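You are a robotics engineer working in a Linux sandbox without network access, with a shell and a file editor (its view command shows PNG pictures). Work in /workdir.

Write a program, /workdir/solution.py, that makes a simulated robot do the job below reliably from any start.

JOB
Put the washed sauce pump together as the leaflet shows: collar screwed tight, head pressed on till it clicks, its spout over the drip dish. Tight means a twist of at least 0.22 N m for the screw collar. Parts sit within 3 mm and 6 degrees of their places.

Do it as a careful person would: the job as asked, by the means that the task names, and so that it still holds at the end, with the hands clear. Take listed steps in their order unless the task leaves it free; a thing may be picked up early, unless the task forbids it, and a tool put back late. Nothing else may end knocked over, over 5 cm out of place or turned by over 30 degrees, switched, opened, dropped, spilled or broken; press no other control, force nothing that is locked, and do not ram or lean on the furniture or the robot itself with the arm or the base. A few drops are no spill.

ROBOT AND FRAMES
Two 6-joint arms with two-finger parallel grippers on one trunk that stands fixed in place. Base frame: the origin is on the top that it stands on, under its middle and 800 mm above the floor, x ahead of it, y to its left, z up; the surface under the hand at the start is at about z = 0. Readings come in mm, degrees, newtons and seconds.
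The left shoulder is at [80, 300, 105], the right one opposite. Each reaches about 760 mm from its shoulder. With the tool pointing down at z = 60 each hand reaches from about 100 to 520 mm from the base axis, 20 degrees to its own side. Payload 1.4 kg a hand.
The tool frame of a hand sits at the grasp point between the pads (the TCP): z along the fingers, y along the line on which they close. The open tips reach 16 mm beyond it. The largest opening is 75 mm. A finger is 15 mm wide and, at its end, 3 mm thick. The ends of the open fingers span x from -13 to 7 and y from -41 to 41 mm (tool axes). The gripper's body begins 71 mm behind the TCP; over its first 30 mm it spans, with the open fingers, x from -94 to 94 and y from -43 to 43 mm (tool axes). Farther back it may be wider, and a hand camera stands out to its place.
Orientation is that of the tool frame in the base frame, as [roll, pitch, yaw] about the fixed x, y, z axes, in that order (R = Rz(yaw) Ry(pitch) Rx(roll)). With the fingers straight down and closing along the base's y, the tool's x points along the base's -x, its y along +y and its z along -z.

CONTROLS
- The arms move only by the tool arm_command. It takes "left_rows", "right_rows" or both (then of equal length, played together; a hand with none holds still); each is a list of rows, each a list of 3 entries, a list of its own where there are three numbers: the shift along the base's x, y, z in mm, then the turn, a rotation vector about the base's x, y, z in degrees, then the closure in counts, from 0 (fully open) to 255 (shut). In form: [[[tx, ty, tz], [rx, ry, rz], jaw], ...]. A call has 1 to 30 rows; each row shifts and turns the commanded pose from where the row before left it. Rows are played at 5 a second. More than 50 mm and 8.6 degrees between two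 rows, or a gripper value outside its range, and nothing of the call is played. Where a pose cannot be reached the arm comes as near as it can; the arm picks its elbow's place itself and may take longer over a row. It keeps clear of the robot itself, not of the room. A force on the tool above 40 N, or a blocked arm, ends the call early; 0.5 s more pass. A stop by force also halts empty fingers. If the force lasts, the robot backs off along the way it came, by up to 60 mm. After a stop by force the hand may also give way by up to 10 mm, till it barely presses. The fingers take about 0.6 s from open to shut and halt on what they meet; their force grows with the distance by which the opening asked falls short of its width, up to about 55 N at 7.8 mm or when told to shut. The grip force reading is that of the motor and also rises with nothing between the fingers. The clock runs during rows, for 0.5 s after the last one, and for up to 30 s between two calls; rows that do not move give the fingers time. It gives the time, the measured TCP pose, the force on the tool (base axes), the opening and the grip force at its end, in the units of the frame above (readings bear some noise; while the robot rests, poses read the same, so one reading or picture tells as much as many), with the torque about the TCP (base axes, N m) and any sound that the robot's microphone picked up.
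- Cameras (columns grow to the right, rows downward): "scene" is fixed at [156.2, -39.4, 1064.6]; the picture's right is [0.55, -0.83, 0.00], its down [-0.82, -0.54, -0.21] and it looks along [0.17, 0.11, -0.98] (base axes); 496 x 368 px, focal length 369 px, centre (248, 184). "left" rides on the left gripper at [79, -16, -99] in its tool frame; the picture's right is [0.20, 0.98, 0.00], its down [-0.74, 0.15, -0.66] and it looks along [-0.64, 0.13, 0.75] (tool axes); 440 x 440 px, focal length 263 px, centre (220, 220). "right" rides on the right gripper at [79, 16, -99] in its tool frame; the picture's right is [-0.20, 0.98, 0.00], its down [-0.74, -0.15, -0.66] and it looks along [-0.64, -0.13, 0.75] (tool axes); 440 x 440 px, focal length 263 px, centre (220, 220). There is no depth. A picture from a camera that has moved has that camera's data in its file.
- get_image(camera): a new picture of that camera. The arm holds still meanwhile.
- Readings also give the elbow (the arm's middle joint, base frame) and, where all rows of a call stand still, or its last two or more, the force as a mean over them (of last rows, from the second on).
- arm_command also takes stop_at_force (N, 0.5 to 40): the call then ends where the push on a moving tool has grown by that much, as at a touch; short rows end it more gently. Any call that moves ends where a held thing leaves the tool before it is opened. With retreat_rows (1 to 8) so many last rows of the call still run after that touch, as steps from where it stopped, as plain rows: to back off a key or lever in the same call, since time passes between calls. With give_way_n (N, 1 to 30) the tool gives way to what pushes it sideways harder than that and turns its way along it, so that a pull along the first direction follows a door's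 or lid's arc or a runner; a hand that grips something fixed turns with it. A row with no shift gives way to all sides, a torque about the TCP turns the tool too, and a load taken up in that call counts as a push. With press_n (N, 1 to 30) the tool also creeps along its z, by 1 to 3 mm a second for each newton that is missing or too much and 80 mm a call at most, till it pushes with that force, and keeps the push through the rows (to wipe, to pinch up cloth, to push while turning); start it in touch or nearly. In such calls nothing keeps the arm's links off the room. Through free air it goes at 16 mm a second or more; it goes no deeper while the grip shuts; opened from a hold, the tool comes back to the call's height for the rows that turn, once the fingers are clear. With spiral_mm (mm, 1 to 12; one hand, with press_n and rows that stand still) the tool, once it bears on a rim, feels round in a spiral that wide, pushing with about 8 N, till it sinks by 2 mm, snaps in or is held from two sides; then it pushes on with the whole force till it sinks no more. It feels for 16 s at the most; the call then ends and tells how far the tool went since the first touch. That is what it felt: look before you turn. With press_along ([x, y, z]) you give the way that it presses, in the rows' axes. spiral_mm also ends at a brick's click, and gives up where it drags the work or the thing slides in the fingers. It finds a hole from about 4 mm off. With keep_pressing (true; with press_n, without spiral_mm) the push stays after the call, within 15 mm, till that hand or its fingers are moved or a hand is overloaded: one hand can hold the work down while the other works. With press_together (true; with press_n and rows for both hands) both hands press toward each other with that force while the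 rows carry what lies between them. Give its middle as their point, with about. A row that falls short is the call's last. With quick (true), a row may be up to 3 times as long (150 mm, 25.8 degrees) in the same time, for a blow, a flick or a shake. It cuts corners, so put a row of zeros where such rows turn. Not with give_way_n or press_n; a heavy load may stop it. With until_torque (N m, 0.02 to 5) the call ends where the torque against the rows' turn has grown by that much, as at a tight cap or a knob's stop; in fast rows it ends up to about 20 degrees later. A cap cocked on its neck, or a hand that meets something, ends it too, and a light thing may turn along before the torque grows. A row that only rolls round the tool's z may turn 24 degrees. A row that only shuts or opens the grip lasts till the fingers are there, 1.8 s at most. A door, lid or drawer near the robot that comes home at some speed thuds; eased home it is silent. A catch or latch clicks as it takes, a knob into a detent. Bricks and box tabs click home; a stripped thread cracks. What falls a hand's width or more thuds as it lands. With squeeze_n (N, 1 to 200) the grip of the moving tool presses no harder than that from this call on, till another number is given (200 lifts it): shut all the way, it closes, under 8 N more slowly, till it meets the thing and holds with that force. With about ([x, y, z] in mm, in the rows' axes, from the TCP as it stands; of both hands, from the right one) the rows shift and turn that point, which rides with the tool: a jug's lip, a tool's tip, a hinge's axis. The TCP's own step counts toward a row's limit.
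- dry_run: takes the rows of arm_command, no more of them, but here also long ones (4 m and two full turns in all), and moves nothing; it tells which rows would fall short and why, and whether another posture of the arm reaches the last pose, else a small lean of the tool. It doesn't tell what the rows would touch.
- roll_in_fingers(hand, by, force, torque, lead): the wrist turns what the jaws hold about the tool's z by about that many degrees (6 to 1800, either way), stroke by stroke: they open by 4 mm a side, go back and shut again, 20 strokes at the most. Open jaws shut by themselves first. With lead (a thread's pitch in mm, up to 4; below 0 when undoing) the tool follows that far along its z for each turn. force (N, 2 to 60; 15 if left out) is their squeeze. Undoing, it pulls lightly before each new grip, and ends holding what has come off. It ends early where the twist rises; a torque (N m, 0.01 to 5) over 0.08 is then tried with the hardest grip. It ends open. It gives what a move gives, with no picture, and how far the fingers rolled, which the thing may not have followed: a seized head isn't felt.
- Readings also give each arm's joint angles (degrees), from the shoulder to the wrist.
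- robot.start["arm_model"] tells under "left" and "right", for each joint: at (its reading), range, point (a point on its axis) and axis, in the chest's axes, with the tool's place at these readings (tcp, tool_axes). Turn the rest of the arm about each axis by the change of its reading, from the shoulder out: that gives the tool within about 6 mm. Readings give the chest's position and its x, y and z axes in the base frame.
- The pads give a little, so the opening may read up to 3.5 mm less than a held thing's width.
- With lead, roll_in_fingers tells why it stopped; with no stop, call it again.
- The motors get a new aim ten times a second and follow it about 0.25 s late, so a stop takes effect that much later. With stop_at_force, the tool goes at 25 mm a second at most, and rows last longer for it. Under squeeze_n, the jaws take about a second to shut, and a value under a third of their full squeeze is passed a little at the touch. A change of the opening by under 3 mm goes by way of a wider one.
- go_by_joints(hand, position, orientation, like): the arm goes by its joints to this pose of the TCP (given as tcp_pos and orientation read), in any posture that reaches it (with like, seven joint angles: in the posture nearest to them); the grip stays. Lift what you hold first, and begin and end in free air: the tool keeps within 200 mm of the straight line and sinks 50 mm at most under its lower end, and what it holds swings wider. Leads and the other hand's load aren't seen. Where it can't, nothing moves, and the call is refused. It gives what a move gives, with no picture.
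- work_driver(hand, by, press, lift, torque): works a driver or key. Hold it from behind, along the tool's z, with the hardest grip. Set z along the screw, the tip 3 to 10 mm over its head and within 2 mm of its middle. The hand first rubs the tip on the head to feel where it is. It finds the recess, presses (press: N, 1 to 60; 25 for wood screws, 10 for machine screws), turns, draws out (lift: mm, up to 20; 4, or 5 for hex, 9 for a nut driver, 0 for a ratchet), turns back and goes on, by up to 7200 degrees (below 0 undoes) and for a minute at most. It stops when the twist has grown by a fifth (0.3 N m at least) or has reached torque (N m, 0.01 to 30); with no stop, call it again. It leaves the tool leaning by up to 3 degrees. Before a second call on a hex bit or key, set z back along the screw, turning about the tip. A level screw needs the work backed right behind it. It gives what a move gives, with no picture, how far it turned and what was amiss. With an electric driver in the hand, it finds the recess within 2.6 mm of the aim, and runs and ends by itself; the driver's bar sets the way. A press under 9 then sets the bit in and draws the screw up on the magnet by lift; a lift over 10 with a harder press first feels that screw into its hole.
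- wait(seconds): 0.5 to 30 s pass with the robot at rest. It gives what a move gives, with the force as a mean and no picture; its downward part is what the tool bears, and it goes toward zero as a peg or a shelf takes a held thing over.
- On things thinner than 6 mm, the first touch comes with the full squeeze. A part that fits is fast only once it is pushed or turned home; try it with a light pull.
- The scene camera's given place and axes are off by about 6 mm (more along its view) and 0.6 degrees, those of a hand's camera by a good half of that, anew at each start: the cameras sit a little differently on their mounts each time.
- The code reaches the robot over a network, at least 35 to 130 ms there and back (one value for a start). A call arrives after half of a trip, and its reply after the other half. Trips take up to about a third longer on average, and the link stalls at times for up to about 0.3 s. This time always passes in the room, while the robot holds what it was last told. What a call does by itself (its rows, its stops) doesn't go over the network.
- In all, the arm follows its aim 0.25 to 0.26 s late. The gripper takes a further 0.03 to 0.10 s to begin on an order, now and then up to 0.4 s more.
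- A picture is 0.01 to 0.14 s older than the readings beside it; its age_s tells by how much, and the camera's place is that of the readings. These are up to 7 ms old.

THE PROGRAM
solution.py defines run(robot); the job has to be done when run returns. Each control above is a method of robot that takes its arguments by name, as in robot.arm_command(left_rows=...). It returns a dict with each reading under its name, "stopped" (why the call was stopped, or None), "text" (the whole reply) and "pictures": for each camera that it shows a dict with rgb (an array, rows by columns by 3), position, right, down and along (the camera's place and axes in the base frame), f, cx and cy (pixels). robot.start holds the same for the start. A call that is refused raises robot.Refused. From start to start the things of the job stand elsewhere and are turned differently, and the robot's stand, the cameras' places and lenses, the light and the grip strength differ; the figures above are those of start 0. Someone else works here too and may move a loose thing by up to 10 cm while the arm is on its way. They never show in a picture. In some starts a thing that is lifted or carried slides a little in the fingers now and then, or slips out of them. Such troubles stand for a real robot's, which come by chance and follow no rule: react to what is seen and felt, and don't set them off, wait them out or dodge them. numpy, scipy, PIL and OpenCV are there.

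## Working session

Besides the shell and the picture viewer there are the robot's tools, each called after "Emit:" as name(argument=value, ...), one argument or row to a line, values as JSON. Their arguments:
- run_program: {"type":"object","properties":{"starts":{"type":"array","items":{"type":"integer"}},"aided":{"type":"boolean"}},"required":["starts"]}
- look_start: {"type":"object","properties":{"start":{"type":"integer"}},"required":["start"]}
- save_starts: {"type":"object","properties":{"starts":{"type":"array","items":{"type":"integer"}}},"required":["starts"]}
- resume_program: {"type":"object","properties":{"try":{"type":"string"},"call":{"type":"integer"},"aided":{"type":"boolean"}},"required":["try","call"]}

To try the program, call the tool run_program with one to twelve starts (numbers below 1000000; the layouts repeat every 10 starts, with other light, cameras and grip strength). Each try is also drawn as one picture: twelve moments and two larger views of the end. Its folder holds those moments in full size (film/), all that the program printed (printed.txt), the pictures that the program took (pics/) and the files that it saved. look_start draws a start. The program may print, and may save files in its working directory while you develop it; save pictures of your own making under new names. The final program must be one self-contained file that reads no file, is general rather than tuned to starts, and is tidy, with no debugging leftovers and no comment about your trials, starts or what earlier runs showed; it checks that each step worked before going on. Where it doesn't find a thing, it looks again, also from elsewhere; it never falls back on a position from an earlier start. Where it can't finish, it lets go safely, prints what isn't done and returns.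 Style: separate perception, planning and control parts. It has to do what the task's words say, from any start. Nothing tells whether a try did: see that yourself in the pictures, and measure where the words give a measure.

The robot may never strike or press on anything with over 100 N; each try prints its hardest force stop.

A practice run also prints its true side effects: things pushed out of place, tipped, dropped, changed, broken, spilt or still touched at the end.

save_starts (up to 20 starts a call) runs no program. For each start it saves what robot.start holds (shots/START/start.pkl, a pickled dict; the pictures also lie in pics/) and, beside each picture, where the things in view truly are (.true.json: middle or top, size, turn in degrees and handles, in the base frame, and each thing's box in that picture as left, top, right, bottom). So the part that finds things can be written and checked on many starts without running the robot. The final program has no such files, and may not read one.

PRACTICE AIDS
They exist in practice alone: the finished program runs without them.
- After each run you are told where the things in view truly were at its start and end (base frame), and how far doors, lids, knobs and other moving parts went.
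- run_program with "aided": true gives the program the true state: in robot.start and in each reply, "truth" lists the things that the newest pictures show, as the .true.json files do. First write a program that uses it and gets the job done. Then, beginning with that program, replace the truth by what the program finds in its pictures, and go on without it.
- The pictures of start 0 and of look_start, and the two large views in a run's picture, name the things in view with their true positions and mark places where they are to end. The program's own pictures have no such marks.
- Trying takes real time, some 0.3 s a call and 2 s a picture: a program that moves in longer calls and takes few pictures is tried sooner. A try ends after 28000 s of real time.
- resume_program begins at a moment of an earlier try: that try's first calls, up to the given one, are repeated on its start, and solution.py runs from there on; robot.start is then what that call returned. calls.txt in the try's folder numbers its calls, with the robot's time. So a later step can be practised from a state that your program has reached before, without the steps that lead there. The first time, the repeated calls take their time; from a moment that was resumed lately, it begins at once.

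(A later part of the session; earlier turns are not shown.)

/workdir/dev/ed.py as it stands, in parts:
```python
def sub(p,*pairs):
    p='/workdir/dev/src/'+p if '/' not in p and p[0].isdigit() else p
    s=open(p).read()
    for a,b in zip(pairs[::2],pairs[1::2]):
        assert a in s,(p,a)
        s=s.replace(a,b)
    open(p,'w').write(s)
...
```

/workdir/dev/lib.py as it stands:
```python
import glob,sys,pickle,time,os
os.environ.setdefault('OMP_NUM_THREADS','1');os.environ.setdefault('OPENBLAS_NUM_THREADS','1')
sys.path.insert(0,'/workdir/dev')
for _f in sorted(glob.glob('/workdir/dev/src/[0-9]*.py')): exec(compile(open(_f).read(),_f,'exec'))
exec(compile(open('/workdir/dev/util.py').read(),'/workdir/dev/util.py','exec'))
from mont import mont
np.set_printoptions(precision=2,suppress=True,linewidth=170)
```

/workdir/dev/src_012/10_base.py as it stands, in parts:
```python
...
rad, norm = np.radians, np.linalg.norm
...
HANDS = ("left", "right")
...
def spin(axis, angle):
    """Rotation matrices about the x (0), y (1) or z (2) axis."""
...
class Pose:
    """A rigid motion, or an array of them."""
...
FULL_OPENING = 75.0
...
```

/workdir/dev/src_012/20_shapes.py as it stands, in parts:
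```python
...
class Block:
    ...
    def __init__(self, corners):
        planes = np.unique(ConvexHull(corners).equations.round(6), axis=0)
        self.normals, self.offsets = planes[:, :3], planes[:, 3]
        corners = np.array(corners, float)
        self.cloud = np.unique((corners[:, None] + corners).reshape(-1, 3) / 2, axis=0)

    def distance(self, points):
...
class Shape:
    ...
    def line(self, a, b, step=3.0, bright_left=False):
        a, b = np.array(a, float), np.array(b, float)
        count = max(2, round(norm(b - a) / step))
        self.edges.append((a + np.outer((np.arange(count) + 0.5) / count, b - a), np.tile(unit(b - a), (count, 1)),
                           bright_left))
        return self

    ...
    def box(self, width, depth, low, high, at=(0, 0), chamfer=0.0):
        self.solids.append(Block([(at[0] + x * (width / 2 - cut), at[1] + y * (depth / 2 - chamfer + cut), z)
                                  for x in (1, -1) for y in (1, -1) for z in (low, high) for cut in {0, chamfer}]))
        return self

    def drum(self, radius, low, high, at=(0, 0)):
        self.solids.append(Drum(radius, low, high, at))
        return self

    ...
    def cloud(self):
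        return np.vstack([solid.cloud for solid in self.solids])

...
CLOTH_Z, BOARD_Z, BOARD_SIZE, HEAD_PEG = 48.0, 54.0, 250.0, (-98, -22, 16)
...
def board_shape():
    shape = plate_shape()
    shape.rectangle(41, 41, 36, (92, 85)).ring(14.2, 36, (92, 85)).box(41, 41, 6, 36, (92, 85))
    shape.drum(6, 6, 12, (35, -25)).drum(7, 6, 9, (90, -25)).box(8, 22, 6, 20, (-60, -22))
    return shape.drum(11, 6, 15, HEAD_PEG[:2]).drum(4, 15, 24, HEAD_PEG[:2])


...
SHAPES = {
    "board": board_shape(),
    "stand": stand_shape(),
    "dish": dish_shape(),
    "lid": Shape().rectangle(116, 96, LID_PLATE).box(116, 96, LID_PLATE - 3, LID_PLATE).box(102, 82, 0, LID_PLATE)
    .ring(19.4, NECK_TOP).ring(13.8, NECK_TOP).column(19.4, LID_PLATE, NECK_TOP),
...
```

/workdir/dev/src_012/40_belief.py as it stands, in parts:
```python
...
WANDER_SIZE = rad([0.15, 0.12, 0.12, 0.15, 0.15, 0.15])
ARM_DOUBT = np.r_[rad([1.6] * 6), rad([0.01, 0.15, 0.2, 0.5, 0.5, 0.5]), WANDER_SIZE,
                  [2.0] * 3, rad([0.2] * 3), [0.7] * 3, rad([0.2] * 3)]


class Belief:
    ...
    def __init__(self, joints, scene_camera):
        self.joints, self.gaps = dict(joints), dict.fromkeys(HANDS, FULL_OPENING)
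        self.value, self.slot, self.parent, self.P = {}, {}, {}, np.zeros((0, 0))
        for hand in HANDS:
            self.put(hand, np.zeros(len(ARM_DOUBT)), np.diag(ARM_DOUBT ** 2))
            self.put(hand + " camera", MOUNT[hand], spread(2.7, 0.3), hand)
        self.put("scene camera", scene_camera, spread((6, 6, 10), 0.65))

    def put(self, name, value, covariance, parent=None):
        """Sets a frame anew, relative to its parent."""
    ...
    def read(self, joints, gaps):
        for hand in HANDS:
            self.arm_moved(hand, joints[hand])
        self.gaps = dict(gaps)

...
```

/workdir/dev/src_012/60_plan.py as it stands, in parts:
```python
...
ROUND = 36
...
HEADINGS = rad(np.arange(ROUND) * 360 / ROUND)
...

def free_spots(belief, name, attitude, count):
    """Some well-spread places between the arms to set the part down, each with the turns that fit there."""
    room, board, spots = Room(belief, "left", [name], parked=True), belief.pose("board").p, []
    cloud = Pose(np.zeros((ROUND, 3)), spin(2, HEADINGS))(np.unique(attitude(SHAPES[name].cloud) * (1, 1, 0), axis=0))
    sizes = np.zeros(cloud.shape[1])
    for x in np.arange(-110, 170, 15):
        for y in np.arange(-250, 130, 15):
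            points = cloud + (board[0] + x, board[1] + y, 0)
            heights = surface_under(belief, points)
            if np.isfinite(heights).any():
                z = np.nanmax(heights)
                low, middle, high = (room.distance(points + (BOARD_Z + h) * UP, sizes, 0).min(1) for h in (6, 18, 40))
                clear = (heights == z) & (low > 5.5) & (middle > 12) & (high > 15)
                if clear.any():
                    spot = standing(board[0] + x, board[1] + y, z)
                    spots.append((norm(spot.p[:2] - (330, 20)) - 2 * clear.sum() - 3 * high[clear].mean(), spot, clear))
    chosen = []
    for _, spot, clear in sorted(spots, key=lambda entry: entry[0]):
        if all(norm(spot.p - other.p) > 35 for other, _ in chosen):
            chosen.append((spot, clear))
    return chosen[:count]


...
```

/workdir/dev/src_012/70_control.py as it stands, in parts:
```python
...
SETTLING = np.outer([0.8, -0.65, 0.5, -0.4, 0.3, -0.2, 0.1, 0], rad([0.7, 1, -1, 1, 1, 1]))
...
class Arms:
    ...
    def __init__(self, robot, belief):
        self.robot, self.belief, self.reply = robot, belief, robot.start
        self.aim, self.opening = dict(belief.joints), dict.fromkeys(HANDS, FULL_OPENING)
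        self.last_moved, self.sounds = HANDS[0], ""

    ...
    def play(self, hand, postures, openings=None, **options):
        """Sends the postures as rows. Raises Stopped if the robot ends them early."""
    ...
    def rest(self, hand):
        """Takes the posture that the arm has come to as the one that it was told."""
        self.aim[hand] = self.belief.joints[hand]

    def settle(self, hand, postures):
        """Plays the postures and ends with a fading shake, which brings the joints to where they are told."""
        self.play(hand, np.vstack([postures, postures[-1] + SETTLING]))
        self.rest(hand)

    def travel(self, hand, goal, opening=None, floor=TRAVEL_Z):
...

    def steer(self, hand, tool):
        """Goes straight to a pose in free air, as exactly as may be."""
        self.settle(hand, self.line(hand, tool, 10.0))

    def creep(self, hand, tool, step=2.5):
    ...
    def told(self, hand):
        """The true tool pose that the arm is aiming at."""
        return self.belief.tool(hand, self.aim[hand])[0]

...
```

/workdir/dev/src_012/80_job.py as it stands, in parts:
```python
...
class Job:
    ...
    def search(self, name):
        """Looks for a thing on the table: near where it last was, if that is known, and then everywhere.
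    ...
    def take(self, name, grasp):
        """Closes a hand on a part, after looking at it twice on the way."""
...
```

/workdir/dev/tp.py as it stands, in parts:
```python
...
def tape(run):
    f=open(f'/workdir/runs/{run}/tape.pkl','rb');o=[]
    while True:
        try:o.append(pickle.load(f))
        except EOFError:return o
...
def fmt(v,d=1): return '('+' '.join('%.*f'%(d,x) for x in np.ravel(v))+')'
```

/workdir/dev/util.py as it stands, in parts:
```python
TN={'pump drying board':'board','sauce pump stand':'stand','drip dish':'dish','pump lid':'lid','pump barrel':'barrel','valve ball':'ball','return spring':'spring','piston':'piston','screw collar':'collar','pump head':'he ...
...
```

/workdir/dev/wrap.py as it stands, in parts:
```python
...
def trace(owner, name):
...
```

```bash
cd /workdir/dev; cat src/50_find.py
```

```text
# =====================================================================================
# Perception: finding things whose place is not known
# =====================================================================================

TILE, PLAUSIBLE, SURE = 60.0, 0.6, 0.75
ROUND_PARTS = ("barrel", "ball", "spring", "piston", "collar")


def find_board(belief, shot):
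    """Puts the board, the largest blue thing in the scene camera's picture, into the belief."""
    picture, camera = shot.board_picture(), belief.pose("scene camera")
    count, labels, stats, _ = cv2.connectedComponentsWithStats((picture.rgb[..., 0] > 120).astype(np.uint8))
    if count < 2 or stats[1:, cv2.CC_STAT_AREA].max() < 1000:
        return False
    pixels = np.argwhere(labels == 1 + stats[1:, cv2.CC_STAT_AREA].argmax())[:, ::-1]
    rays = np.c_[(pixels - picture.centre) / picture.f, np.ones(len(pixels))] @ camera.R.T
    points = camera.p + rays * (BOARD_Z - camera.p[2]) / rays[:, 2:]
    (x, y), _, turn = cv2.minAreaRect(points[:, :2].astype(np.float32))
    belief.put("board", standing(x, y, CLOTH_Z, wrap(rad(turn), np.pi / 2) - np.pi / 2),
               spread((12, 12, 0.3), (0.05, 0.05, 5)))
    return belief.see_board_roughly(picture) > 0


@dataclass(frozen=True)
class Sought:
    """How a thing is searched for: the look of some points on it, the grid's step, and its turns about z."""
    look: str
    marks: np.ndarray
    step: float
    turns: np.ndarray = (0.0,)


def marks_on(radius, *heights):
    return np.vstack([radius * spin(2, rad(np.arange(0, 360, 60)))[:, :, 0] + z * UP for z in heights])


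def turns(step, whole):
    return rad(np.arange(0, whole, step))


SOUGHT = {
    "stand": Sought("red", np.array([(x, -14.5, z) for x in (-30, 0, 30) for z in (47, 75)]), 6, turns(7.5, 360)),
    "lid": Sought("plain", marks_on(40, LID_PLATE + 0.5), 5, turns(7.5, 180)),
    "head": Sought("red", marks_on(10, 33), 4, turns(15, 360)),
    "dish": Sought("plain", marks_on(18, 19), 4, turns(10, 180)),
    "collar": Sought("dark", marks_on(17, 20.5), 3),
    "barrel": Sought("white", marks_on(14.2, 30, 60, 88.5), 3),
    "spring": Sought("glinting", marks_on(9.8, 12, 25, 38), 2.5),
    "piston": Sought("dark", marks_on(8, 13.6), 2.5),
    "ball": Sought("glinting", marks_on(1, 7), 2),
}


class View:
    """A picture from a known camera pose, in which the robot and the things already found are masked."""

    def __init__(self, picture, belief, but=None):
        self.picture, self.camera = picture, belief.pose(picture.camera + " camera")
        self.blockers = belief.blockers(picture.camera, but)
        free = np.ones(picture.rgb.shape[:2], np.float32)
        for shape, pose, _ in self.blockers:
            for solid in shape.solids[1:2] if shape is SHAPES["board"] else shape.solids:
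                local = self.camera.local(pose(solid.cloud))
                if (local[:, 2] > 5).sum() > 2:
                    corners = picture.project(local[local[:, 2] > 5]).round().astype(np.int32)
                    cv2.fillConvexPoly(free, cv2.convexHull(corners), 0)
        self.free = packed(cv2.erode(free, np.ones((7, 7), np.uint8)))
        self.layers = {}

    def layer(self, blur, look):
        """The smeared edges, the mask, and the likeness to a look where that is not masked."""
        if (blur, look) not in self.layers:
            free = self.free[..., None] / PACKING
            edges = cv2.GaussianBlur(self.picture.crests[..., :2] * free, (0, 0), blur) * (2.4 * blur / PACKING)
            edges /= np.maximum(norm(edges, axis=-1, keepdims=True), 1)
            self.layers[blur, look] = packed(np.dstack([edges, free, free * self.picture.likeness(look)[..., None]]))
        return self.layers[blur, look]

    def worth(self, points):
        """How well the view shows what lies about the points."""
        local = self.camera.local(points)
        shown = sample(self.free, self.picture.project(local)[None])[0] * (local[:, 2] > 40)
        return shown.mean() * min(1.0, (self.picture.f / norm(local, axis=1).mean()) ** 1.5)

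    def evidence(self, name, pose, shifts):
        """For each shift of the thing: the share of its edges in view, that of them that shows, and the same
        for its marks."""
        shape, sought, picture = SHAPES[name], SOUGHT[name], self.picture
        eye, shifts = pose.local(self.camera.p), (shifts @ self.camera.R).astype(np.float32)
        points, tangents = shape.outline(eye)[:2]
        chosen = np.flatnonzero(~shape.hides(points, eye, -0.4))
        chosen = chosen[np.linspace(0, len(chosen) - 1, 48).astype(int)]
        local = self.camera.local(pose(points[chosen]))
        normals = doubled(picture.normals(local, tangents[chosen] @ pose.R.T @ self.camera.R)).astype(np.float32)
        layer = self.layer(1.5 if sought.step * picture.f < 3 * local[:, 2].mean() else 2.5, sought.look)
        values = sample(layer, picture.project(local[:, None].astype(np.float32) + shifts))
        marks = sought.marks if name == "ball" else sought.marks[~shape.hides(sought.marks, eye, -0.4)]
        marked = np.zeros((2, len(shifts)))
        if len(marks):
            marked = sample(layer, picture.project(self.camera.local(pose(marks))[:, None] + shifts)).mean(0).T[2:]
        return np.array([values[..., 2].mean(0), np.einsum("nkc,nc->k", values[..., :2], normals) / 48, *marked])


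def resting_height(board, points, reach):
    """About how high a thing rests whose underside reaches so far around each point."""
    beyond = np.abs(board.local(points)[..., :2]).max(-1) - BOARD_SIZE / 2
    return np.interp(beyond, (0, reach), (BOARD_Z, CLOTH_Z))


def rate(views, name, pose, shifts):
    """How much the views speak for the thing being at `pose`, moved by each of the shifts."""
    around = pose(SHAPES[name].middle) + shifts[::max(1, len(shifts) // 16)]
    worths = np.array([view.worth(around) for view in views])
    total = np.zeros((4, len(shifts)))
    for i in np.argsort(-worths)[:7]:
        if worths[i] > 0.02:
            nearness = min(1.0, (views[i].picture.f / norm(views[i].camera.p - pose.p)) ** 1.5)
            total += nearness * views[i].evidence(name, pose, shifts)
    return total[1] / (total[0] + 0.5) + 0.4 * total[3] / (total[2] + 0.3)


def shows(view, name, pose):
    """Whether one view shows the thing within a few mm of `pose`; None if too little of that place is in view."""
    ticks = np.arange(-4, 4.1, 2)
    edges_seen, edges, marks_seen, marks = view.evidence(name, pose, np.stack(np.meshgrid(ticks, ticks, [0.0]), -1).reshape(-1, 3))
    if edges_seen.max() < 0.3:
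        return None
    return bool((edges / (edges_seen + 0.05) + 0.4 * marks / (marks_seen + 0.05)).max() > 0.55)


def work_area(belief, step, around=None):
    """A grid over the table within the arms' reach, or over as much of it as lies `around` a point."""
    x, y = np.meshgrid(np.arange(-140 + step / 2, 220, step), np.arange(-340 + step / 2, 255, step))
    points = belief.pose("board").p + np.c_[x.ravel(), y.ravel(), np.full(x.size, 12)]
    if around is None:
        return points
    distances = norm((points - around)[:, :2], axis=1)
    return points[distances < distances.min() + 110 + step / 2]


def propose(views, board, name, attitudes, tiles, count):
    """The likeliest poses of the thing on a grid over the tiles, as (rating, pose)."""
    step, found = SOUGHT[name].step, []
    ticks = np.arange(-TILE / 2, TILE / 2, step)
    grid = np.stack(np.meshgrid(ticks, ticks, [0.0]), -1).reshape(-1, 3)
    for tile in tiles:
        spots = tile + grid
        spots[:, 2] = resting_height(board, spots, 0.6 * np.ptp(SHAPES[name].cloud[:, 0]) / 2)
        for attitude in attitudes:
            ratings = rate(views, name, attitude.moved(spots.mean(0)), spots - spots.mean(0))
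            found.append((ratings.max(), attitude.moved(spots[ratings.argmax()])))
    chosen = []
    for rating, pose in sorted(found, key=lambda entry: -entry[0]):
        if len(chosen) < count and all(norm(pose.p - other.p) > 2 * step or norm(pose.R - other.R) > 0.5
                                       for _, other in chosen):
            chosen.append((rating, pose))
    return chosen


def resting_doubt(board, name, pose):
    """How a thing may be turned and raised, about its middle: more so where it lies across the board's edge."""
    beyond = np.abs(board.local(pose(SHAPES[name].cloud))[:, :2]).max(-1) - BOARD_SIZE / 2
    height, tilt = (2.5, 5) if beyond.min() < 1 and beyond.max() > -1 else (0.5, 0.6)
    if name in ("stand", "head"):
        height, tilt = max(height, 1.5), max(tilt, 2.5)
    doubt = spread((3, 3, height), (tilt, tilt, 5))
    if name in ROUND_PARTS:
        across = np.eye(6)
        across[3:, 3:] -= np.outer(pose.axis, pose.axis)
        doubt = across @ doubt @ across.T
    return doubt


def refine(views, board, name, pose):
    """Lays the thing on the edges of all views at once. Gives its rating and pose."""
    shape = SHAPES[name]
    if name == "head" and norm((pose.p - board(HEAD_PEG))[:2]) < 9:
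        pose = Pose(board(HEAD_PEG), pose.R)
    best = sorted(views, key=lambda view: -view.worth(pose(shape.cloud)))[:8]
    for share in (1, 0.3):
        outlines = [Outline(view.picture, view.camera, shape, pose, view.blockers) for view in best]
        outlines = [outline for outline in outlines if len(outline) > 8]
        if outlines:
            A = carry_twist(-pose.R @ shape.middle)
            pose = pose.nudged(fit_outlines(outlines, share * A @ resting_doubt(board, name, pose) @ A.T, 1.3).twist)
    return rate(views, name, pose, np.zeros((1, 3)))[0], pose


def locate(views, board, name, tiles):
    """The thing's pose if the views show it on these tiles, and its rating."""
    best = (0, None)
    upright = [Pose(R=spin(2, turn)) for turn in SOUGHT[name].turns]
    lying = [Pose(R=spin(2, turn)) @ LYING[name] for turn in turns(12, 360)] if name in LYING else []
    for attitudes in (upright, lying):
        if best[0] < SURE:
            found = [refine(views, board, name, pose) for _, pose in propose(views, board, name, attitudes, tiles, 4)]
            best = max([best] + found, key=lambda entry: entry[0])
    return best


class Survey:
    """Pictures from all round, gone through again and again as more things are found in them."""

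    def __init__(self, belief, shots):
        self.belief, self.shots = belief, shots
        self.pictures = [shot.picture() for shot in shots]

    def replay(self, pictures):
        """Gives the pictures one by one, with the belief's arms as they stood for each."""
        now = dict(self.belief.joints), dict(self.belief.gaps)
        for shot, picture in zip(self.shots, pictures):
            self.belief.read(shot.joints, shot.gaps)
            yield picture
        self.belief.read(*now)

    def calibrate(self):
        """Finds the arms' errors roughly from the board's blue, beginning with the fullest views of it."""
        belief = self.belief
        shown = [len(Outline(picture, belief.pose(picture.camera + " camera"), BOARD_PLATE, belief.pose("board"),
                             belief.blockers(picture.camera, "board"))) for picture in self.replay(self.pictures)]
        order = np.argsort(shown)[::-1]
        self.shots, self.pictures = ([items[i] for i in order] for items in (self.shots, self.pictures))
        for picture in self.replay(shot.board_picture() for shot in self.shots):
            belief.see_board_roughly(picture)
        self.views()

    def views(self):
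        """Fits all that is known to the pictures, without counting them as seen yet."""
        doubt, views = self.belief.P.copy(), []
        for picture in self.replay(self.pictures):
            self.belief.look(picture)
            views.append(View(picture, self.belief))
        self.belief.P = doubt
        return views

    def find(self, names, tiles):
        """Puts the things into the belief anew. Gives the names of those that do not show; they stay as they were."""
        belief, missing = self.belief, []
        former = {name: belief.value.pop(name) for name in names if name in belief.value}
        for name in names:
            rating, pose = locate(self.views(), belief.pose("board"), name, tiles)
            if rating < PLAUSIBLE:
                missing.append(name)
                continue
            belief.put(name, pose, np.zeros((6, 6)))
            belief.loosen(name, 0.15 * resting_doubt(belief.pose("board"), name, pose), SHAPES[name].middle)
        for picture in self.replay(self.pictures):
            belief.look(picture)
        belief.value.update({name: former[name] for name in missing if name in former})
        return missing
```

```bash
cd /workdir/dev; cat ed.py | head -30; cat t.sh; cat sm.py; cat mv.py; cat rp.py; cat wrap.py | head -120
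```

```text
def sub(p,*pairs):
    p='/workdir/dev/src/'+p if '/' not in p and p[0].isdigit() else p
    s=open(p).read()
    for a,b in zip(pairs[::2],pairs[1::2]):
        assert a in s,(p,a)
        s=s.replace(a,b)
    open(p,'w').write(s)
def cut(p,a,b,new):
    p='/workdir/dev/src/'+p if '/' not in p and p[0].isdigit() else p
    s=open(p).read();i=s.index(a);j=s.index(b,i) if b else len(s)
    open(p,'w').write(s[:i]+new+s[j:])
# t.sh RUN_START from to [width]
awk -v a=$2 -v b=$3 '$1>=a && $1<=b' /workdir/runs/$1/trace.txt | grep -v "truth\|-> release\|plan_view\|-> bring\|-> post_\| post_obs" | sed 's/^ *\([0-9]*\) *[0-9]* */\1 /; s/ T ([^)]*)//' | cut -c1-${4:-150}
"""One line per run: per part the time, extra attempts and troubles."""
import sys,re
for run in sys.argv[1:]:
    o=[];last=None
    for l in open(f'/workdir/runs/{run}/trace.txt'):
        w=l.split()
        if len(w)<3 or not w[0].isdigit(): o.append('CRASH '+l.strip()[:60]);continue
        t=' '.join(w[2:]);x=None
        if re.match('fit |screw_collar|aim_spout',t): x='|'+(w[3][:4] if w[2]=='fit' else w[2][:5])+'@'+w[0]
        elif t.startswith('-> plan_transfer'): x=w[4][1].upper()+w[5][1:].split('.')[0]+re.search(r'lean(-?\d+)',t).group(1)+('' if 'None' in t else 'S')
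        elif t.startswith('-> sink False'): x='sinkF'+re.search(r'@\((.*?)\)',t).group(1).split()[2]
        elif t.startswith('-> circle'): x='circ'+w[4][0]
        elif t.startswith('-> tighten'): x='tig'+w[4][0]
        elif t.startswith('!!'): x='['+' '.join(w[3:9])[:38]+']'
        elif t.startswith('search') or t.startswith('inspect'): x=w[2]
        elif t.startswith('END'): x='END %ss %sMB'%(w[1],w[-1])
        elif w[2]=='.':
            F=[abs(float(v)) for v in re.search(r'F \((.*?)\)',t).group(1).split()]
            if max(F)>9 and 'head' not in o[-1]+''.join(o[-6:]): x='F%d@%s'%(max(F),w[0])
            if 'thud' in t or 'crack' in t: x='thud@'+w[0]
        if x and x!=last: o.append(x)
        last=x or last
    print(run[4:],' '.join(o))
"""Jumps in the true places of things that were not in a hand."""
from tp import *
import re
for run in sys.argv[1:]:
    T=tape(run);last={};o=[];busy={}
    L=[l.split() for l in open(f'/workdir/runs/{run}/trace.txt')]
    takes=[(int(w[0]),w[3]) for w in L if len(w)>3 and w[2]=='lift']
    for n,(name,k,r) in enumerate(T):
        for x in r.get('truth',[]):
            m=TN.get(x['name'],x['name'])
            if m in last and 'centre' in x:
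                d=norm(np.subtract(x['centre'],last[m][1]['centre']))
                if d>6 and not any(t==m and a<=n for a,t in takes): o.append('%s %d-%d %s>%s y%d>%d t%d'%(m,last[m][0],n,fmt(last[m][1]['centre'],0),fmt(x['centre'],0),last[m][1].get('yaw',0),x.get('yaw',0),x.get('tilt',0)))
            last[m]=n,x
    print(run[4:],'; '.join(o))
"""Loads the shots of a full run from its tape."""
from tp import *
import glob
def shots_of(run):
    T=tape(run);o=[];last=T[0][2];truth={}
    def pic(n,c,r): return dict(r['pictures'][c],rgb=np.ascontiguousarray(cv2.imread(f'/workdir/runs/{run}/raw/{n:03d}_{c}.png')[...,::-1]))
    for n,(name,k,r) in enumerate(T):
        if 'left_tcp_pos' in r: last=r
        for x in r.get('truth',[]):
            if x['name'] in TN: truth[TN[x['name']]]=x
        if name in('get_image','start'):
            for c in r['pictures']:
                s=Shot(c,pic(n,c,r),{h:read_joints(last,h) for h in HANDS},{h:last[h+'_finger_gap'] for h in HANDS});s.n=n;s.truth=dict(truth);o.append(s)
    return o
def fresh(shots):
    sc=[s for s in shots if s.camera=='scene'][0];B=Belief(sc.joints,given_camera(sc.data))
    for s in shots[:3]:
        if s.camera in HANDS: B.see_fingers(s.picture())
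    return B
def belief_at(run,n):
    d=pickle.load(open(glob.glob(f'/workdir/runs/{run}/ov/{n:03d}_*.pkl')[0],'rb'));B=Belief(d['joints'],Pose())
    for k in ('joints','gaps','slot','parent'): setattr(B,k,d[k])
    B.value={k:Pose(*v) if isinstance(v,tuple) else v for k,v in d['value'].items()};m=max(s.stop for s in B.slot.values());B.P=np.zeros((m,m));B.seen=d['seen'];return B
def errs(B):
    for h in HANDS:
        e=B.value[h];c=B.value[h+' camera'].twist_from(MOUNT[h])
        print('  ',h[0],'off',fmt(np.degrees(e[OFFSET])),'sag',fmt(np.degrees(e[SAG]),2),'base',fmt(e[BASE][:3]),fmt(np.degrees(e[BASE][3:])),'tip',fmt(e[TIP][:3]),'cam',fmt(c[:3]),fmt(np.degrees(c[3:])))


# ---- development wrapper ----
import os, pickle, time, traceback
class Tape:
    def __init__(s, robot):
        s.r, s.start, s.Refused, s.n, s.truth = robot, robot.start, robot.Refused, 0, {}
        s.f = open('tape.pkl', 'wb'); os.makedirs('raw', exist_ok=True); s.t = 0; s.keep('start', {}, robot.start)
    def keep(s, name, k, o):
        for x in o.get('truth', []): s.truth[x['name']] = x
        s.t = o.get('t', s.t); lean = dict(o, pictures={})
        for c, p in o['pictures'].items():
            cv2.imwrite('raw/%03d_%s.png' % (s.n, c), p['rgb'][..., ::-1]); lean['pictures'][c] = {a: b for a, b in p.items() if a != 'rgb'}
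        pickle.dump((name, k, lean), s.f); s.f.flush()
    def __getattr__(s, name):
        def call(**k):
            s.n += 1; o = getattr(s.r, name)(**k); s.keep(name, k, o); return o
        return call
class Dev:
    quiet = False; depth = 0; out = None; job = None; hook = lambda: 0
def say(*a):
    print('%3d %4.0f ' % (Dev.job.robot.n, Dev.job.robot.t) + ' ' * Dev.depth + ' '.join(str(x) for x in a), file=Dev.out, flush=True)
def fmt(v, d=1): return '(' + ' '.join('%.*f' % (d, x) for x in np.ravel(v)) + ')'
def pfmt(p): return fmt(p.p) + fmt(np.degrees(log(swing(UP, p.axis)))[:2]) + '%.0f' % np.degrees(p.yaw)
def brief(x):
    if isinstance(x, Hold): return x.name + ('' if x.seat is None or Dev.job.belief.parent[x.name] not in HANDS else '@' + pfmt(x.offset()))
    if isinstance(x, Grasp): return '%s m%.1f w%.0f b%.0f lean%.0f' % (x.hand, x.merit, x.grip.width, x.grip.bite, np.degrees(np.arctan2(x.tool.R[2, 0], -x.tool.R[2, 2])))
    if isinstance(x, Pose): return pfmt(x)
    if isinstance(x, (float, np.floating)): return '%.2f' % x
    if isinstance(x, (str, int, bool, np.bool_, type(None))): return str(x)
    if isinstance(x, tuple): return '[' + ','.join(brief(y) for y in x) + ']'
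    return '.'
def trace(owner, name):
    f = getattr(owner, name) if owner else globals()[name]
    def g(*a, **k):
        say(name, *[brief(x) for x in a[1:]]); Dev.depth += 1; t = time.process_time()
        try: r = f(*a, **k)
        except Exception as e: say('!!', type(e).__name__, e); raise
        finally: Dev.depth -= 1
        if r is not None and brief(r) != '.' or any(isinstance(x, Hold) for x in a): say('->', name, brief(r), *[brief(x) for x in a if isinstance(x, Hold)], '' if owner else '%.1fs' % (time.process_time() - t))
        return r
    setattr(owner, name, g) if owner else globals().__setitem__(name, g)
def instrument():
    for n, f in list(vars(Job).items()):
        if callable(f) and n not in ('__init__', 'look', 'watch', 'run', 'confirm', 'free_hands', 'seated', 'persist', 'expect_seated'): trace(Job, n)
    Dev.hook()
    for n in ('plan_transfer', 'plan_strokes', 'locate', 'plan_view', 'plan_rest'): trace(None, n)
    shows0, find0 = shows, Survey.find
    def shows1(*a):
        r = shows0(*a); say('shows', a[1], r); return r
    def find(S, *a):
        Dev.quiet = True
        try: return find0(S, *a)
        finally: Dev.quiet = False; truth_state()
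    globals()['shows'], Survey.find = shows1, find
    cal0 = Survey.calibrate
    def cal(S): Dev.quiet = True; cal0(S)
    Survey.calibrate = cal
    look0, play0 = Belief.look, Arms.play
    def look(B, pic, upsets=None):
        if B is not Dev.job.belief or Dev.quiet: return look0(B, pic, upsets)
        before = {n: B.value[n] for n in B.things()}; seen = look0(B, pic, upsets); n = Dev.job.robot.n
        mv = {k: B.value[k].twist_from(v) for k, v in before.items()}
        say('look', pic.camera[0], ' '.join(k[:4] + (':%.2f/%d' % (m.support, m.count) if m else ':NO') + ('~' + fmt(np.r_[mv[k][:3], np.degrees(norm(mv[k][3:]))]) if m and (norm(mv[k][:3]) > 1 or norm(mv[k][3:]) > .02) else '') for k, m in seen.items() if m is not None))
        if hasattr(pic, 'rgb'):
            cv2.imwrite('ov/%03d_%s.jpg' % (n, pic.camera), overlay(pic, B, seen), [1, 82])
            pickle.dump({k: v for k, v in vars(B).items() if k != 'P'} | {'value': {k: (v.p, v.R) if isinstance(v, Pose) else v for k, v in B.value.items()}, 'seen': {k: m and (m.support, m.count) for k, m in seen.items()}}, open('ov/%03d_%s.pkl' % (n, pic.camera), 'wb'))
        return seen
    def play(A, hand, postures, openings=None, **k):
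        try: play0(A, hand, postures, openings, **k)
        finally:
            r = A.reply; e = forward(hand, A.belief.joints[hand]).twist_from(forward(hand, postures[-1])); snd = r.get('sound') or r.get('sounds') or r.get('heard') or ''
            say('.', hand[0], len(postures), 'at', fmt(A.belief.pose(hand).p), 'lag', fmt(e[:3]), fmt(np.degrees(e[3:])), 'F', fmt(r[hand + '_wrist_force']), 'T', fmt(r[hand + '_wrist_torque'], 2), 'gap', r[hand + '_finger_gap'], r[hand + '_finger_force'], k or '', r['stopped'] or '', snd, *[w for w in ('click', 'thud', 'crack') if w in r['text']])
    bear0, follow0 = Arms.bear, Belief.follow
    def bear(A, hand, point, *a):
        bear0(A, hand, point, *a); say('bear', *[fmt(x, 2) for x in a], '=>', *[fmt(x, 2) for x in A.exerted(hand, point)])
    def follow(B, pic, name, upset):
        v = B.value[name]; follow0(B, pic, name, upset)
        if B.value[name] is not v: t = B.value[name].twist_from(v); say('UPSET', name, fmt(t[:3]), fmt(np.degrees(t[3:])))
    Belief.look, Arms.play, Arms.bear, Belief.follow = look, play, bear, follow
def truth_state():
    B = Dev.job.belief
    for x in Dev.job.robot.truth.values():
        n = TN.get(x['name'])
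        if n and n in B.things() and 'size' in x:
            c = B.pose(n)((0, -33.5 if n == 'head' else 0, x['size'][2] / 2))
            say('  truth', n, x['centre'], x['yaw'], x['tilt'], 'belief off', fmt(c - x['centre']), 'rel', pfmt(B.value[n]))
        elif n: say('  truth', n, x['centre'], x.get('yaw'), x.get('tilt'))
def dev_run(robot):
    os.makedirs('ov', exist_ok=True); Dev.out = open('trace.txt', 'w'); tape = Tape(robot)
    instrument(); init0, fit0 = Job.__init__, Job.fit
    def init(job, r): Dev.job = job; init0(job, r)
    def fit(job, name):
        fit0(job, name); truth_state()
    Job.__init__, Job.fit = init, fit
    try: real_run(tape)
    except Exception: say(traceback.format_exc()); print(traceback.format_exc()[-300:])
    truth_state(); say('END cpu', time.process_time(), 'MB', __import__('resource').getrusage(0).ru_maxrss // 1024)
real_run, run = run, dev_run
```

```bash
cd /workdir/dev; cat > mv.py <<'E'
"""Jumps in the true places of things that were not in a hand."""
from tp import *
for run in sys.argv[1:]:
    T=tape(run);last={};o=[]
    L=[l.split() for l in open(f'/workdir/runs/{run}/trace.txt')]
    takes=[(int(w[0]),w[3]) for w in L if len(w)>3 and w[2]=='lift']
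    for n,(name,k,r) in enumerate(T):
        for x in r.get('truth',[]):
            if x['name'] not in TN or 'centre' not in x: continue
            m=TN[x['name']]
            if m in last:
                d=norm(np.subtract(x['centre'],last[m][1]['centre']))
                if d>6 and not any(t==m and a<=n for a,t in takes): o.append('%s %d-%d %s>%s y%d>%d t%d'%(m,last[m][0],n,fmt(last[m][1]['centre'],0),fmt(x['centre'],0),last[m][1].get('yaw',0),x.get('yaw',0),x.get('tilt',0)))
            last[m]=n,x
    print(run[4:],'; '.join(o[:6]))
E
python mv.py $(ls ../runs | grep 012_) | cut -c1-600; grep -n "TN *=" *.py | cut -c1-400; cat tp.py | head -20
```

```text
start30 
start31 
start32 
start34 ball 181-182 (378 217 61)>(401 210 61) y-59>-61 t11; spring 181-182 (338 128 74)>(359 122 74) y172>171 t0; collar 181-182 (283 55 64)>(302 51 64) y126>124 t0; board 181-182 (383 150 66)>(406 142 66) y-92>-93 t0; ball 182-183 (401 210 61)>(407 208 61) y-61>-63 t23; spring 182-183 (359 122 74)>(366 120 74) y171>170 t0
start35 
start36 collar 230-231 (204 15 64)>(228 62 64) y-90>-90 t0
start38 
start39 
util.py:1:TN={'pump drying board':'board','sauce pump stand':'stand','drip dish':'dish','pump lid':'lid','pump barrel':'barrel','valve ball':'ball','return spring':'spring','piston':'piston','screw collar':'collar','pump head':'head'}
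from lib import *
def tape(run):
    f=open(f'/workdir/runs/{run}/tape.pkl','rb');o=[]
    while True:
        try:o.append(pickle.load(f))
        except EOFError:return o
def commanded(T):
    """(index, hand, q_cmd, reply, kwargs) by summing the rows."""
    c={h:forward(h,read_joints(T[0][2],h)) for h in HANDS};o=[]
    for i,(n,k,r) in enumerate(T):
        for h in HANDS:
            if h+'_rows' in k:
                for t,w,j in k[h+'_rows']:c[h]=c[h].nudged(np.r_[t,rad(w)])
                if r['stopped'] or 'press_n' in k:c[h]=forward(h,read_joints(r,h))
                else:o.append((i,h,inverse(h,c[h])[0],r,k))
    return o
def jac(h,q):
    p,a,t=chain(h,q);return np.vstack([np.cross(a,t.p-p).T/1000,a.T])

def fmt(v,d=1): return '('+' '.join('%.*f'%(d,x) for x in np.ravel(v))+')'
```

```bash
cd /workdir/dev; python sm.py $(ls ../runs | grep 012_) | cut -c1-700
```

```text
start30 |dish@42 L12-30 [NoWay the right camera has no] |lid@70 L11-50 |barr@94 R11-70 |ball@119 R13-24 |spri@145 L14-43 |pist@169 R14-30 |coll@195 R14-30 |screw@225 tigF tigT |head@313 L14-50 |aim_s@345 R15-30 END 782s 1933MB
start31 |dish@40 R12-36S sinkF6.7 R13-30 F10@70 [Lost the dish is not where] search |dish@89 L15-10S R11-30 |lid@133 L14-24 [NoWay the right camera has no] |barr@161 R14-36 |ball@191 R13-24 |spri@214 L15-30 [NoWay the right camera has no] |pist@237 R15-30 |coll@261 L14-30 |screw@286 tigF tigT |head@376 R11-50 |aim_s@405 END 943s 1832MB
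start32 |dish@43 L14-10S L14-30 |lid@92 L13-43 |barr@121 R13-50 |ball@151 R13-24 |spri@173 R15-24 |pist@196 R14-36 |coll@224 R14-30 |screw@251 tigT |head@321 R11-50 sinkF12.1 sinkF12.0 circT |aim_s@371 R14-43 END 815s 1829MB
start34 |dish@42 L13-24 sinkF5.4 |lid@77 L14-36 |barr@106 R14-43 |ball@133 L13-36 [Lost the ball is not where] search |ball@153 R12-43 [Lost the ball is not where] search |ball@177 L11-36 F9@182 F9@183 F11@184 [Lost the ball is not where] search |ball@200 R10-43 [Lost the ball is not where] search |ball@221 L10-36 [Lost the ball is not where] search |ball@243 R9-36 [Lost the ball is not where] search |ball@267 R10-24 [Lost the ball is not where] END 615s 292MB
start35 |dish@43 L14-10S sinkF6.9 R14-30 |lid@94 R11-36 [Stopped stopped in row 9 (right] search |lid@124 R12-36 |barr@150 R14-36 |ball@176 R13-30 |spri@202 L12-50 |pist@225 R15-30 |coll@254 R13-30 [Stopped stopped in row 11 (right] search |coll@282 R13-30 |screw@308 tigT |head@385 R14-36 sinkF11.4 |aim_s@427 END 984s 1924MB
start36 |dish@41 R11-36 |lid@67 R14-30 [Stopped stopped in row 11 (right] search |lid@95 L14-30 |barr@123 R14-36 |ball@150 L8-43 |spri@175 R15-24 |pist@200 R15-36 |coll@229 R14-30 [Lost the collar is not where] search |coll@251 L13-36 |screw@276 tigF tigT |head@359 R15-36 |aim_s@390 END 881s 1936MB
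start38 |dish@41 L10-24 [NoWay the right camera has no] |lid@67 L14-30 |barr@94 R14-36 |ball@124 L12-36 [Lost the ball is not where] search |ball@145 L10-36 |spri@169 R12-50 |pist@197 R15-30 |coll@226 R13-36 sinkF3.6 |screw@255 tigF tigT |head@340 R15-36 sinkF11.8 sinkF12.1 circF |aim_s@392 END 848s 2001MB
start39 |dish@41 R12-30S R13-24 F9@81 F10@82 sinkF7.2 F11@95 sinkF7.7 circF |lid@113 R14-30 |barr@142 R14-36 |ball@172 L11-30 [NoWay the right camera has no] |spri@196 R15-30 sinkF68.8 |pist@230 L15-36 |coll@259 L13-36 [NoWay the right camera has no] sinkF3.0 |screw@287 F10@329 tigT |head@366 R14-36 |aim_s@395 R14-43 END 891s 1936MB
```

```bash
cd /workdir/dev; cat > e1.py <<'E'
from ed import *
sub('20_shapes.py',
'''        corners = np.array(corners, float)
        self.cloud = np.unique((corners[:, None] + corners).reshape(-1, 3) / 2, axis=0)
''','''        self.cloud = np.array(corners, float)
        if len(corners) <= 16:
            self.cloud = np.unique((self.cloud[:, None] + self.cloud).reshape(-1, 3) / 2, axis=0)
''',
'''    shape.drum(6, 6, 12, (35, -25)).drum(7, 6, 9, (90, -25)).box(8, 22, 6, 20, (-60, -22))
    return shape.drum(11, 6, 15, HEAD_PEG[:2]).drum(4, 15, 24, HEAD_PEG[:2])
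''','''    shape.drum(5.5, 6, 14, (35, -25)).drum(8.5, 6, 8, (92, -25)).box(8, 30, 6, 28, (-48, -22))
    return shape.drum(11, 6, 19, HEAD_PEG[:2]).drum(4, 19, 31, HEAD_PEG[:2])
''')
sub('40_belief.py',
'''ARM_DOUBT = np.r_[rad([1.6] * 6), rad([0.01, 0.15, 0.2, 0.5, 0.5, 0.5]), WANDER_SIZE,
                  [2.0] * 3, rad([0.2] * 3), [0.7] * 3, rad([0.2] * 3)]
''','''ARM_USUAL = np.r_[np.zeros(6), rad([0, 0.05, 0.08, 0.22, 0.75, 0]), np.zeros(9), rad([0, -0.7, 0]), 0, 0, -1, 0, 0, 0]
ARM_DOUBT = np.r_[rad([1.3, 1.1, 1.2, 2.5, 2.0, 3.0]), rad([0.01, 0.05, 0.1, 0.25, 0.4, 0.3]), WANDER_SIZE,
                  [2.0] * 3, rad([0.25, 0.35, 0.2]), [0.7] * 3, rad([0.2] * 3)]
''','self.put(hand, np.zeros(len(ARM_DOUBT)), np.diag','self.put(hand, ARM_USUAL.copy(), np.diag')
sub('60_plan.py',
'''    cloud = Pose(np.zeros((ROUND, 3)), spin(2, HEADINGS))(np.unique(attitude(SHAPES[name].cloud) * (1, 1, 0), axis=0))
''','''    cloud = Pose(np.zeros((ROUND, 3)), spin(2, HEADINGS))(footprint(attitude(SHAPES[name].cloud)))
''',
'''def free_spots(''','''def footprint(cloud):
    """Points round and all over the ground that a thing covers."""
    hull = ConvexHull(cloud[:, :2])
    rim = cloud[hull.vertices, :2]
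    rim = np.vstack([np.linspace(a, b, 1 + int(norm(b - a) / 12), endpoint=False)
                     for a, b in zip(rim, np.roll(rim, 1, 0))])
    grid = np.mgrid[-96:97:12, -96:97:12].reshape(2, -1).T
    inside = (grid @ hull.equations[:, :2].T + hull.equations[:, 2]).max(1) < -4
    return np.pad(np.vstack([rim, grid[inside]]), ((0, 0), (0, 1)))


def free_spots(''')
sub('70_control.py',
'''    def settle(self, hand, postures):
        """Plays the postures and ends with a fading shake, which brings the joints to where they are told."""
        self.play(hand, np.vstack([postures, postures[-1] + SETTLING]))
        self.rest(hand)
''','''    def settle(self, hand, postures, share=1.0):
        """Plays the postures and ends with a fading shake, which frees the joints.

        So much of what they are then still off is taken as lasting, and made up for from then on.
        """
        self.play(hand, np.vstack([postures, postures[-1] + SETTLING]))
        self.aim[hand] += share * (self.belief.joints[hand] - self.aim[hand])
''',
'''    def steer(self, hand, tool):
        """Goes straight to a pose in free air, as exactly as may be."""
        self.settle(hand, self.line(hand, tool, 10.0))
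''','''    def steer(self, hand, tool, share=1.0):
        """Goes straight to a pose in free air, as exactly as may be."""
        self.settle(hand, self.line(hand, tool, 10.0), share)
''',
'''        self.aim[hand] = self.belief.joints[hand]

''','''        self.aim[hand] = self.belief.joints[hand].copy()

''',
'''        self.aim, self.opening = dict(belief.joints), dict.fromkeys(HANDS, FULL_OPENING)''',
'''        self.aim, self.opening = copy.deepcopy(belief.joints), dict.fromkeys(HANDS, FULL_OPENING)''')
E
python e1.py; sh t.sh 012_start30 300 345 170 | cut -c1-170 | head -70
```

```text
300 . r 1 at (339.2 -151.4 171.6) lag (-1.4 1.0 4.7) (0.3 -0.3 0.6) F (5.1 0.1 5.6) gap 49.9 55.0   
301 . r 17 at (338.0 -149.6 171.5) lag (0.2 -4.8 5.6) (2.2 -6.9 108.3) F (-0.4 1.2 -1.2) gap 49.9 55.4 {'until_torque': 0.3} stopped in row 3 (right hand): the torque gre
302 look r boar:0.64/66 stan:NO lid:0.57/72 head:0.67/48 dish:0.65/72 pist:NO coll:0.66/64
302 tighten right .
303 . r 10 at (337.9 -150.0 170.7) lag (4.7 1.7 6.0) (0.4 -2.6 1.8) F (0.1 -0.7 1.5) gap 49.9 55.2   
303 bear (-0.03 0.03 -2.00) (-0.01 0.01 -0.46) => (-0.10 0.70 -1.50) (-0.12 0.25 -0.08)
304 . r 10 at (339.0 -151.5 170.9) lag (-0.3 3.3 5.5) (0.9 -1.5 2.6) F (-2.4 -0.6 0.7) gap 49.9 54.8   
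304 bear (-0.03 0.03 -2.00) (-0.01 0.01 -0.46) => (2.40 0.60 -0.70) (-0.20 0.24 -0.14)
305 . r 10 at (338.6 -151.7 171.1) lag (10.1 6.1 8.0) (1.4 -4.2 3.7) F (0.8 0.2 1.8) gap 49.9 55.0   
305 bear (-0.03 0.03 -2.00) (-0.01 0.01 -0.46) => (-0.80 -0.20 -1.80) (-0.14 0.25 -0.30)
306 . r 10 at (339.2 -151.8 171.1) lag (-0.9 2.9 5.1) (0.4 -1.6 3.7) F (-0.8 -0.1 0.9) gap 49.9 54.7   
306 bear (-0.03 0.03 -2.00) (-0.01 0.01 -0.46) => (0.80 0.10 -0.90) (0.01 0.19 -0.31)
307 . r 10 at (339.1 -152.0 170.8) lag (0.6 5.4 6.9) (1.2 -2.3 4.1) F (-2.1 -0.2 1.6) gap 49.9 54.7   
307 bear (-0.03 0.03 -2.00) (-0.01 0.01 -0.46) => (2.10 0.20 -1.60) (-0.01 0.29 -0.34)
308 . r 10 at (338.8 -152.1 171.0) lag (6.8 7.3 7.6) (1.6 -3.6 4.1) F (0.2 1.1 2.0) gap 49.9 54.9   
308 bear (-0.03 0.03 -2.00) (-0.01 0.01 -0.46) => (-0.20 -1.10 -2.00) (-0.19 0.25 -0.30)
309 . r 10 at (338.5 -151.1 171.1) lag (-2.1 0.8 3.4) (-0.3 -1.4 3.8) F (-0.9 -1.4 0.6) gap 49.9 55.2   
309 bear (-0.03 0.03 -2.00) (-0.01 0.01 -0.46) => (0.90 1.40 -0.60) (-0.09 0.18 -0.35)
310 . r 10 at (338.7 -151.8 170.9) lag (1.5 6.4 6.7) (1.2 -2.5 4.3) F (0.6 0.0 2.8) gap 49.9 54.2   
310 bear (-0.03 0.03 -2.00) (-0.01 0.01 -0.46) => (-0.60 -0.00 -2.80) (-0.00 0.27 -0.39)
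311 . r 10 at (339.2 -151.5 171.3) lag (-12.0 0.2 -3.1) (-0.5 2.5 1.7) F (-1.5 0.0 -1.8) gap 49.9 54.6   
311 bear => (1.50 -0.00 1.80) (-0.13 0.06 -0.06)
311 -> tighten True 
312 . r 6 at (345.4 -152.1 173.2) lag (-5.7 -0.5 -1.1) (-0.5 1.0 1.2) F (-0.6 0.2 -1.8) gap 73.4 0.2   
313 . r 10 at (342.7 -168.2 204.5) lag (1.2 -1.3 -0.2) (-0.6 -0.5 0.8) F (0.1 -0.3 -0.2) gap 73.4 0.1   
313 fit head
313 plan_transfer head .
313 -> plan_transfer [left m14.0 w39 b4 lean-50,None] 0.4s
313 take head left m14.0 w39 b4 lean-50
314 . r 18 at (250.6 -398.0 290.6) lag (0.9 -1.0 -0.6) (-0.5 0.9 0.7) F (0.9 0.5 0.3) gap 73.4 0.1   
315 . l 15 at (331.0 204.9 127.8) lag (-0.5 -0.1 2.5) (-0.1 -0.2 0.3) F (0.4 1.3 0.4) gap 60.9 0.1   
316 look l boar:0.92/59 head:NO
316 shows head True
317 . l 14 at (347.8 224.4 106.7) lag (-0.9 -0.1 1.8) (0.4 -0.0 0.2) F (-1.0 -0.1 -1.1) gap 60.9 0.1   
318 UPSET head (1.9 2.3 0.1) (0.2 0.0 -3.1)
318 look l head:0.66/106~(2.2 2.6 0.1 2.9)
319 . l 11 at (362.4 239.5 91.7) lag (0.6 -1.0 0.6) (-0.2 -0.4 -0.0) F (0.7 -0.8 0.9) gap 60.9 0.1   
320 . l 5 at (362.2 239.9 91.2) lag (0.4 -0.6 0.1) (-0.1 -0.3 0.0) F (-0.4 -0.6 -0.5) gap 37.6 48.7   
320 lift head 45.00
321 . l 11 at (362.3 240.5 135.1) lag (0.4 -0.0 -1.0) (-0.2 0.1 0.1) F (-2.7 2.3 -2.8) gap 37.6 48.3   
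321 -> lift None head 
322 look l boar:0.93/44 head:0.73/100~(-0.8 1.0 -0.3 1.5)
322 insert head
322 bring head stand (0.0 32.0 152.0)(0.0 0.0)0 13 0 1
323 . l 19 at (339.6 -142.6 260.8) lag (2.1 0.9 0.2) (0.0 0.3 0.5) F (0.0 -0.2 1.0) gap 37.6 48.1   
324 . r 12 at (290.2 -259.8 301.2) lag (0.2 -2.0 0.3) (-1.1 -0.2 0.0) F (-0.2 0.1 -0.8) gap 73.4 0.1   
325 UPSET stand (0.3 3.4 0.0) (0.6 -0.3 -2.5)
325 look l lid:0.93/40 head:0.69/99 pist:NO coll:0.85/73
326 look r boar:0.64/66 lid:0.81/36 head:0.71/63~(1.0 -0.1 -1.3 0.8) pist:NO coll:0.79/80
326 enter head@(-3.0 1.2 32.3)(-0.3 -0.8)2 13 0 [left,right]
326 align head@(-3.0 1.2 32.3)(-0.3 -0.8)2 20.00 [left,right]
327 . l 12 at (338.7 -145.2 245.2) lag (0.3 -0.6 -3.2) (0.2 0.4 -0.0) F (-0.5 0.2 -0.7) gap 37.6 48.3   
328 look l lid:0.77/48 head:0.64/99 pist:NO coll:0.83/90
329 look r boar:0.67/66 lid:0.79/38 head:NO pist:NO coll:0.81/81
330 . l 11 at (336.6 -144.3 248.9) lag (-1.8 0.1 0.3) (0.0 0.1 -0.1) F (-2.0 4.8 -2.7) gap 37.6 47.9   
331 . l 11 at (340.3 -144.3 247.4) lag (2.0 0.1 -1.1) (-0.0 0.0 0.1) F (3.2 -6.6 5.0) gap 37.6 48.3   
332 . l 11 at (337.7 -144.0 250.4) lag (-0.7 0.3 1.9) (0.1 -0.1 -0.1) F (-0.9 1.5 -2.1) gap 37.6 48.1   
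333 . l 11 at (338.8 -144.3 246.2) lag (0.5 0.1 -2.3) (-0.0 0.0 0.2) F (-1.1 2.2 -2.3) gap 37.6 47.7   
333 -> align None head@(-0.1 0.4 17.6)(-0.0 -0.0)0 
333 sink head@(-0.1 0.4 17.6)(-0.0 -0.0)0 5 9
334 . l 10 at (339.5 -145.2 237.5) lag (1.1 -1.3 4.1) (-0.7 -0.5 0.2) F (1.7 -2.6 0.9) gap 37.6 48.2   
335 . l 6 at (338.6 -143.9 237.2) lag (1.2 -1.3 5.2) (-0.6 -0.4 0.1) F (-0.2 2.5 -1.6) gap 37.6 48.3   
335 -> sink True head@(0.1 0.4 8.7)(0.6 -0.5)0 
335 -> enter None head@(0.1 0.4 8.7)(0.6 -0.5)0 
335 press_head head@(0.1 0.4 8.7)(0.6 -0.5)0 [left,right]
336 . l 12 at (337.9 -136.3 232.0) lag (9.7 -23.5 50.4) (-10.1 -5.6 -0.4) F (0.7 -1.2 5.7) gap 37.6 48.1   
336 bear (0.03 0.20 -5.00) => (-0.70 1.20 -5.70) (-0.00 0.01 -0.01)
337 . l 10 at (338.5 -137.2 228.8) lag (14.7 -33.5 71.3) (-14.1 -8.0 -0.5) F (0.1 -1.3 7.8) gap 37.6 48.0   
337 bear (0.06 0.40 -9.99) => (-0.10 1.30 -7.80) (0.02 -0.01 0.02)
338 . l 11 at (337.5 -138.6 222.5) lag (27.6 -52.5 98.9) (-20.8 -12.3 -0.2) F (-0.2 -0.9 15.3) gap 37.6 48.1   snap
```

```bash
cd /workdir/dev; cat > tk.py <<'E'
"""Lag of the hand over the approach of each take."""
import sys,re,numpy as np
for run in sys.argv[1:]:
    L=open(f'/workdir/runs/{run}/trace.txt').read().split('\n');o=[]
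    for i,l in enumerate(L):
        w=l.split()
        if len(w)>3 and w[2]=='take':
            at=[];looks=0
            for m in L[i+1:i+40]:
                v=m.split()
                if v[2]=='look': looks+=1
                if v[2] in('lift','!!','release'): break
                if v[2]=='.' and looks==2 and v[4]!='5':
                    at.append('%.1f'%np.linalg.norm([float(x) for x in re.search(r'lag \((.*?)\)',m).group(1).split()]))
            o.append(w[3][:2]+':'+'/'.join(at[:3]))
    print(run[4:],' '.join(o))
E
python tk.py $(ls ../runs | grep 012_); sh t.sh 012_start38 124 128 200
```

```text
start30 di:1.4/2.0 li:1.9/2.0 ba:2.1/1.9 ba:1.5/1.1 sp:1.6/1.1 pi:2.9/4.2/3.4 co:1.7/2.5/2.1 he:1.3 he:1.6/0.9/0.3
start31 di:1.6/2.0/3.5 di:10.3/20.5/30.3 di:1.3 di:3.3/4.2/2.5 li:1.9/0.9 ba:2.3/1.5/1.2 ba:2.8/1.7 sp:1.3/1.6 pi:0.4 co:1.0 he:2.4/1.7/1.7
start32 di:2.6/2.1 di:2.9/1.0/1.0 li:1.7/2.2 ba:1.7/1.1/2.5 ba:1.0 sp:2.3/2.9 pi:1.1 co:2.1/1.9 he:2.7/2.3/3.0 he:1.1/0.7
start34 di:0.9 li:0.7 ba:5.9/1.7/3.3 ba: ba: ba:26.0/60.4/84.7 ba: ba: ba:1.0 ba:3.3/4.1
start35 di:1.7/2.2 di:1.5/2.0/0.9 li:3.8/4.0/4.8 li:2.9/3.7/4.8 ba:2.4/3.0 ba:1.8/2.3 sp:0.5 pi:2.3/2.1 co:2.2/2.4 co:2.0/1.7/2.2 he:2.4/2.5
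start36 di:3.9/2.5/2.2 li:2.9/2.1/1.4 li:0.5 ba:1.1 ba:2.3/2.6 sp:2.8/1.1/1.5 pi:3.4/2.5 co: co:0.8 he:2.4/1.0/3.4
start38 di:0.6 li:1.9/1.4 ba:3.0/1.9/0.6 ba: ba:1.4/1.6/1.4 sp:5.1/1.9/3.1 pi:2.2/2.2/0.9 co:2.2/3.0/3.6 he:2.9/2.9
start39 di:1.8/6.0/0.6 di:2.4/2.6 li:2.1/2.1 ba:3.3/2.1/2.1 ba:3.8/3.0/3.2 sp:1.8/2.9/2.8 pi:2.9/2.7 co:1.8/2.1/1.9 he:1.9/1.9/3.5 he:1.2/0.4
124 look l stan:0.84/107 lid:0.72/135 barr:0.78/65 dish:0.90/39 pist:0.71/49
124 -> insert None barrel 
124 fit ball
124 plan_transfer ball .
124 -> plan_transfer [left m12.4 w14 b12 lean-36,None] 0.4s
124 take ball left m12.4 w14 b12 lean-36
125 . r 12 at (273.5 -403.8 309.5) lag (1.5 -0.4 1.4) (-0.0 -0.5 -0.2) F (0.0 1.3 -2.0) gap 58.9 0.1   
126 . l 8 at (204.7 -6.1 120.6) lag (4.1 -4.6 10.6) (-2.4 -1.4 0.1) F (1.9 -1.5 1.7) gap 35.6 0.1   
127 look l stan:0.53/240 lid:NO dish:NO ball:NO
127 shows ball True
128 . l 14 at (206.6 -25.4 95.6) lag (2.1 -4.3 12.1) (-2.6 -1.2 -0.0) F (0.6 0.1 0.0) gap 35.6 0.0   
```

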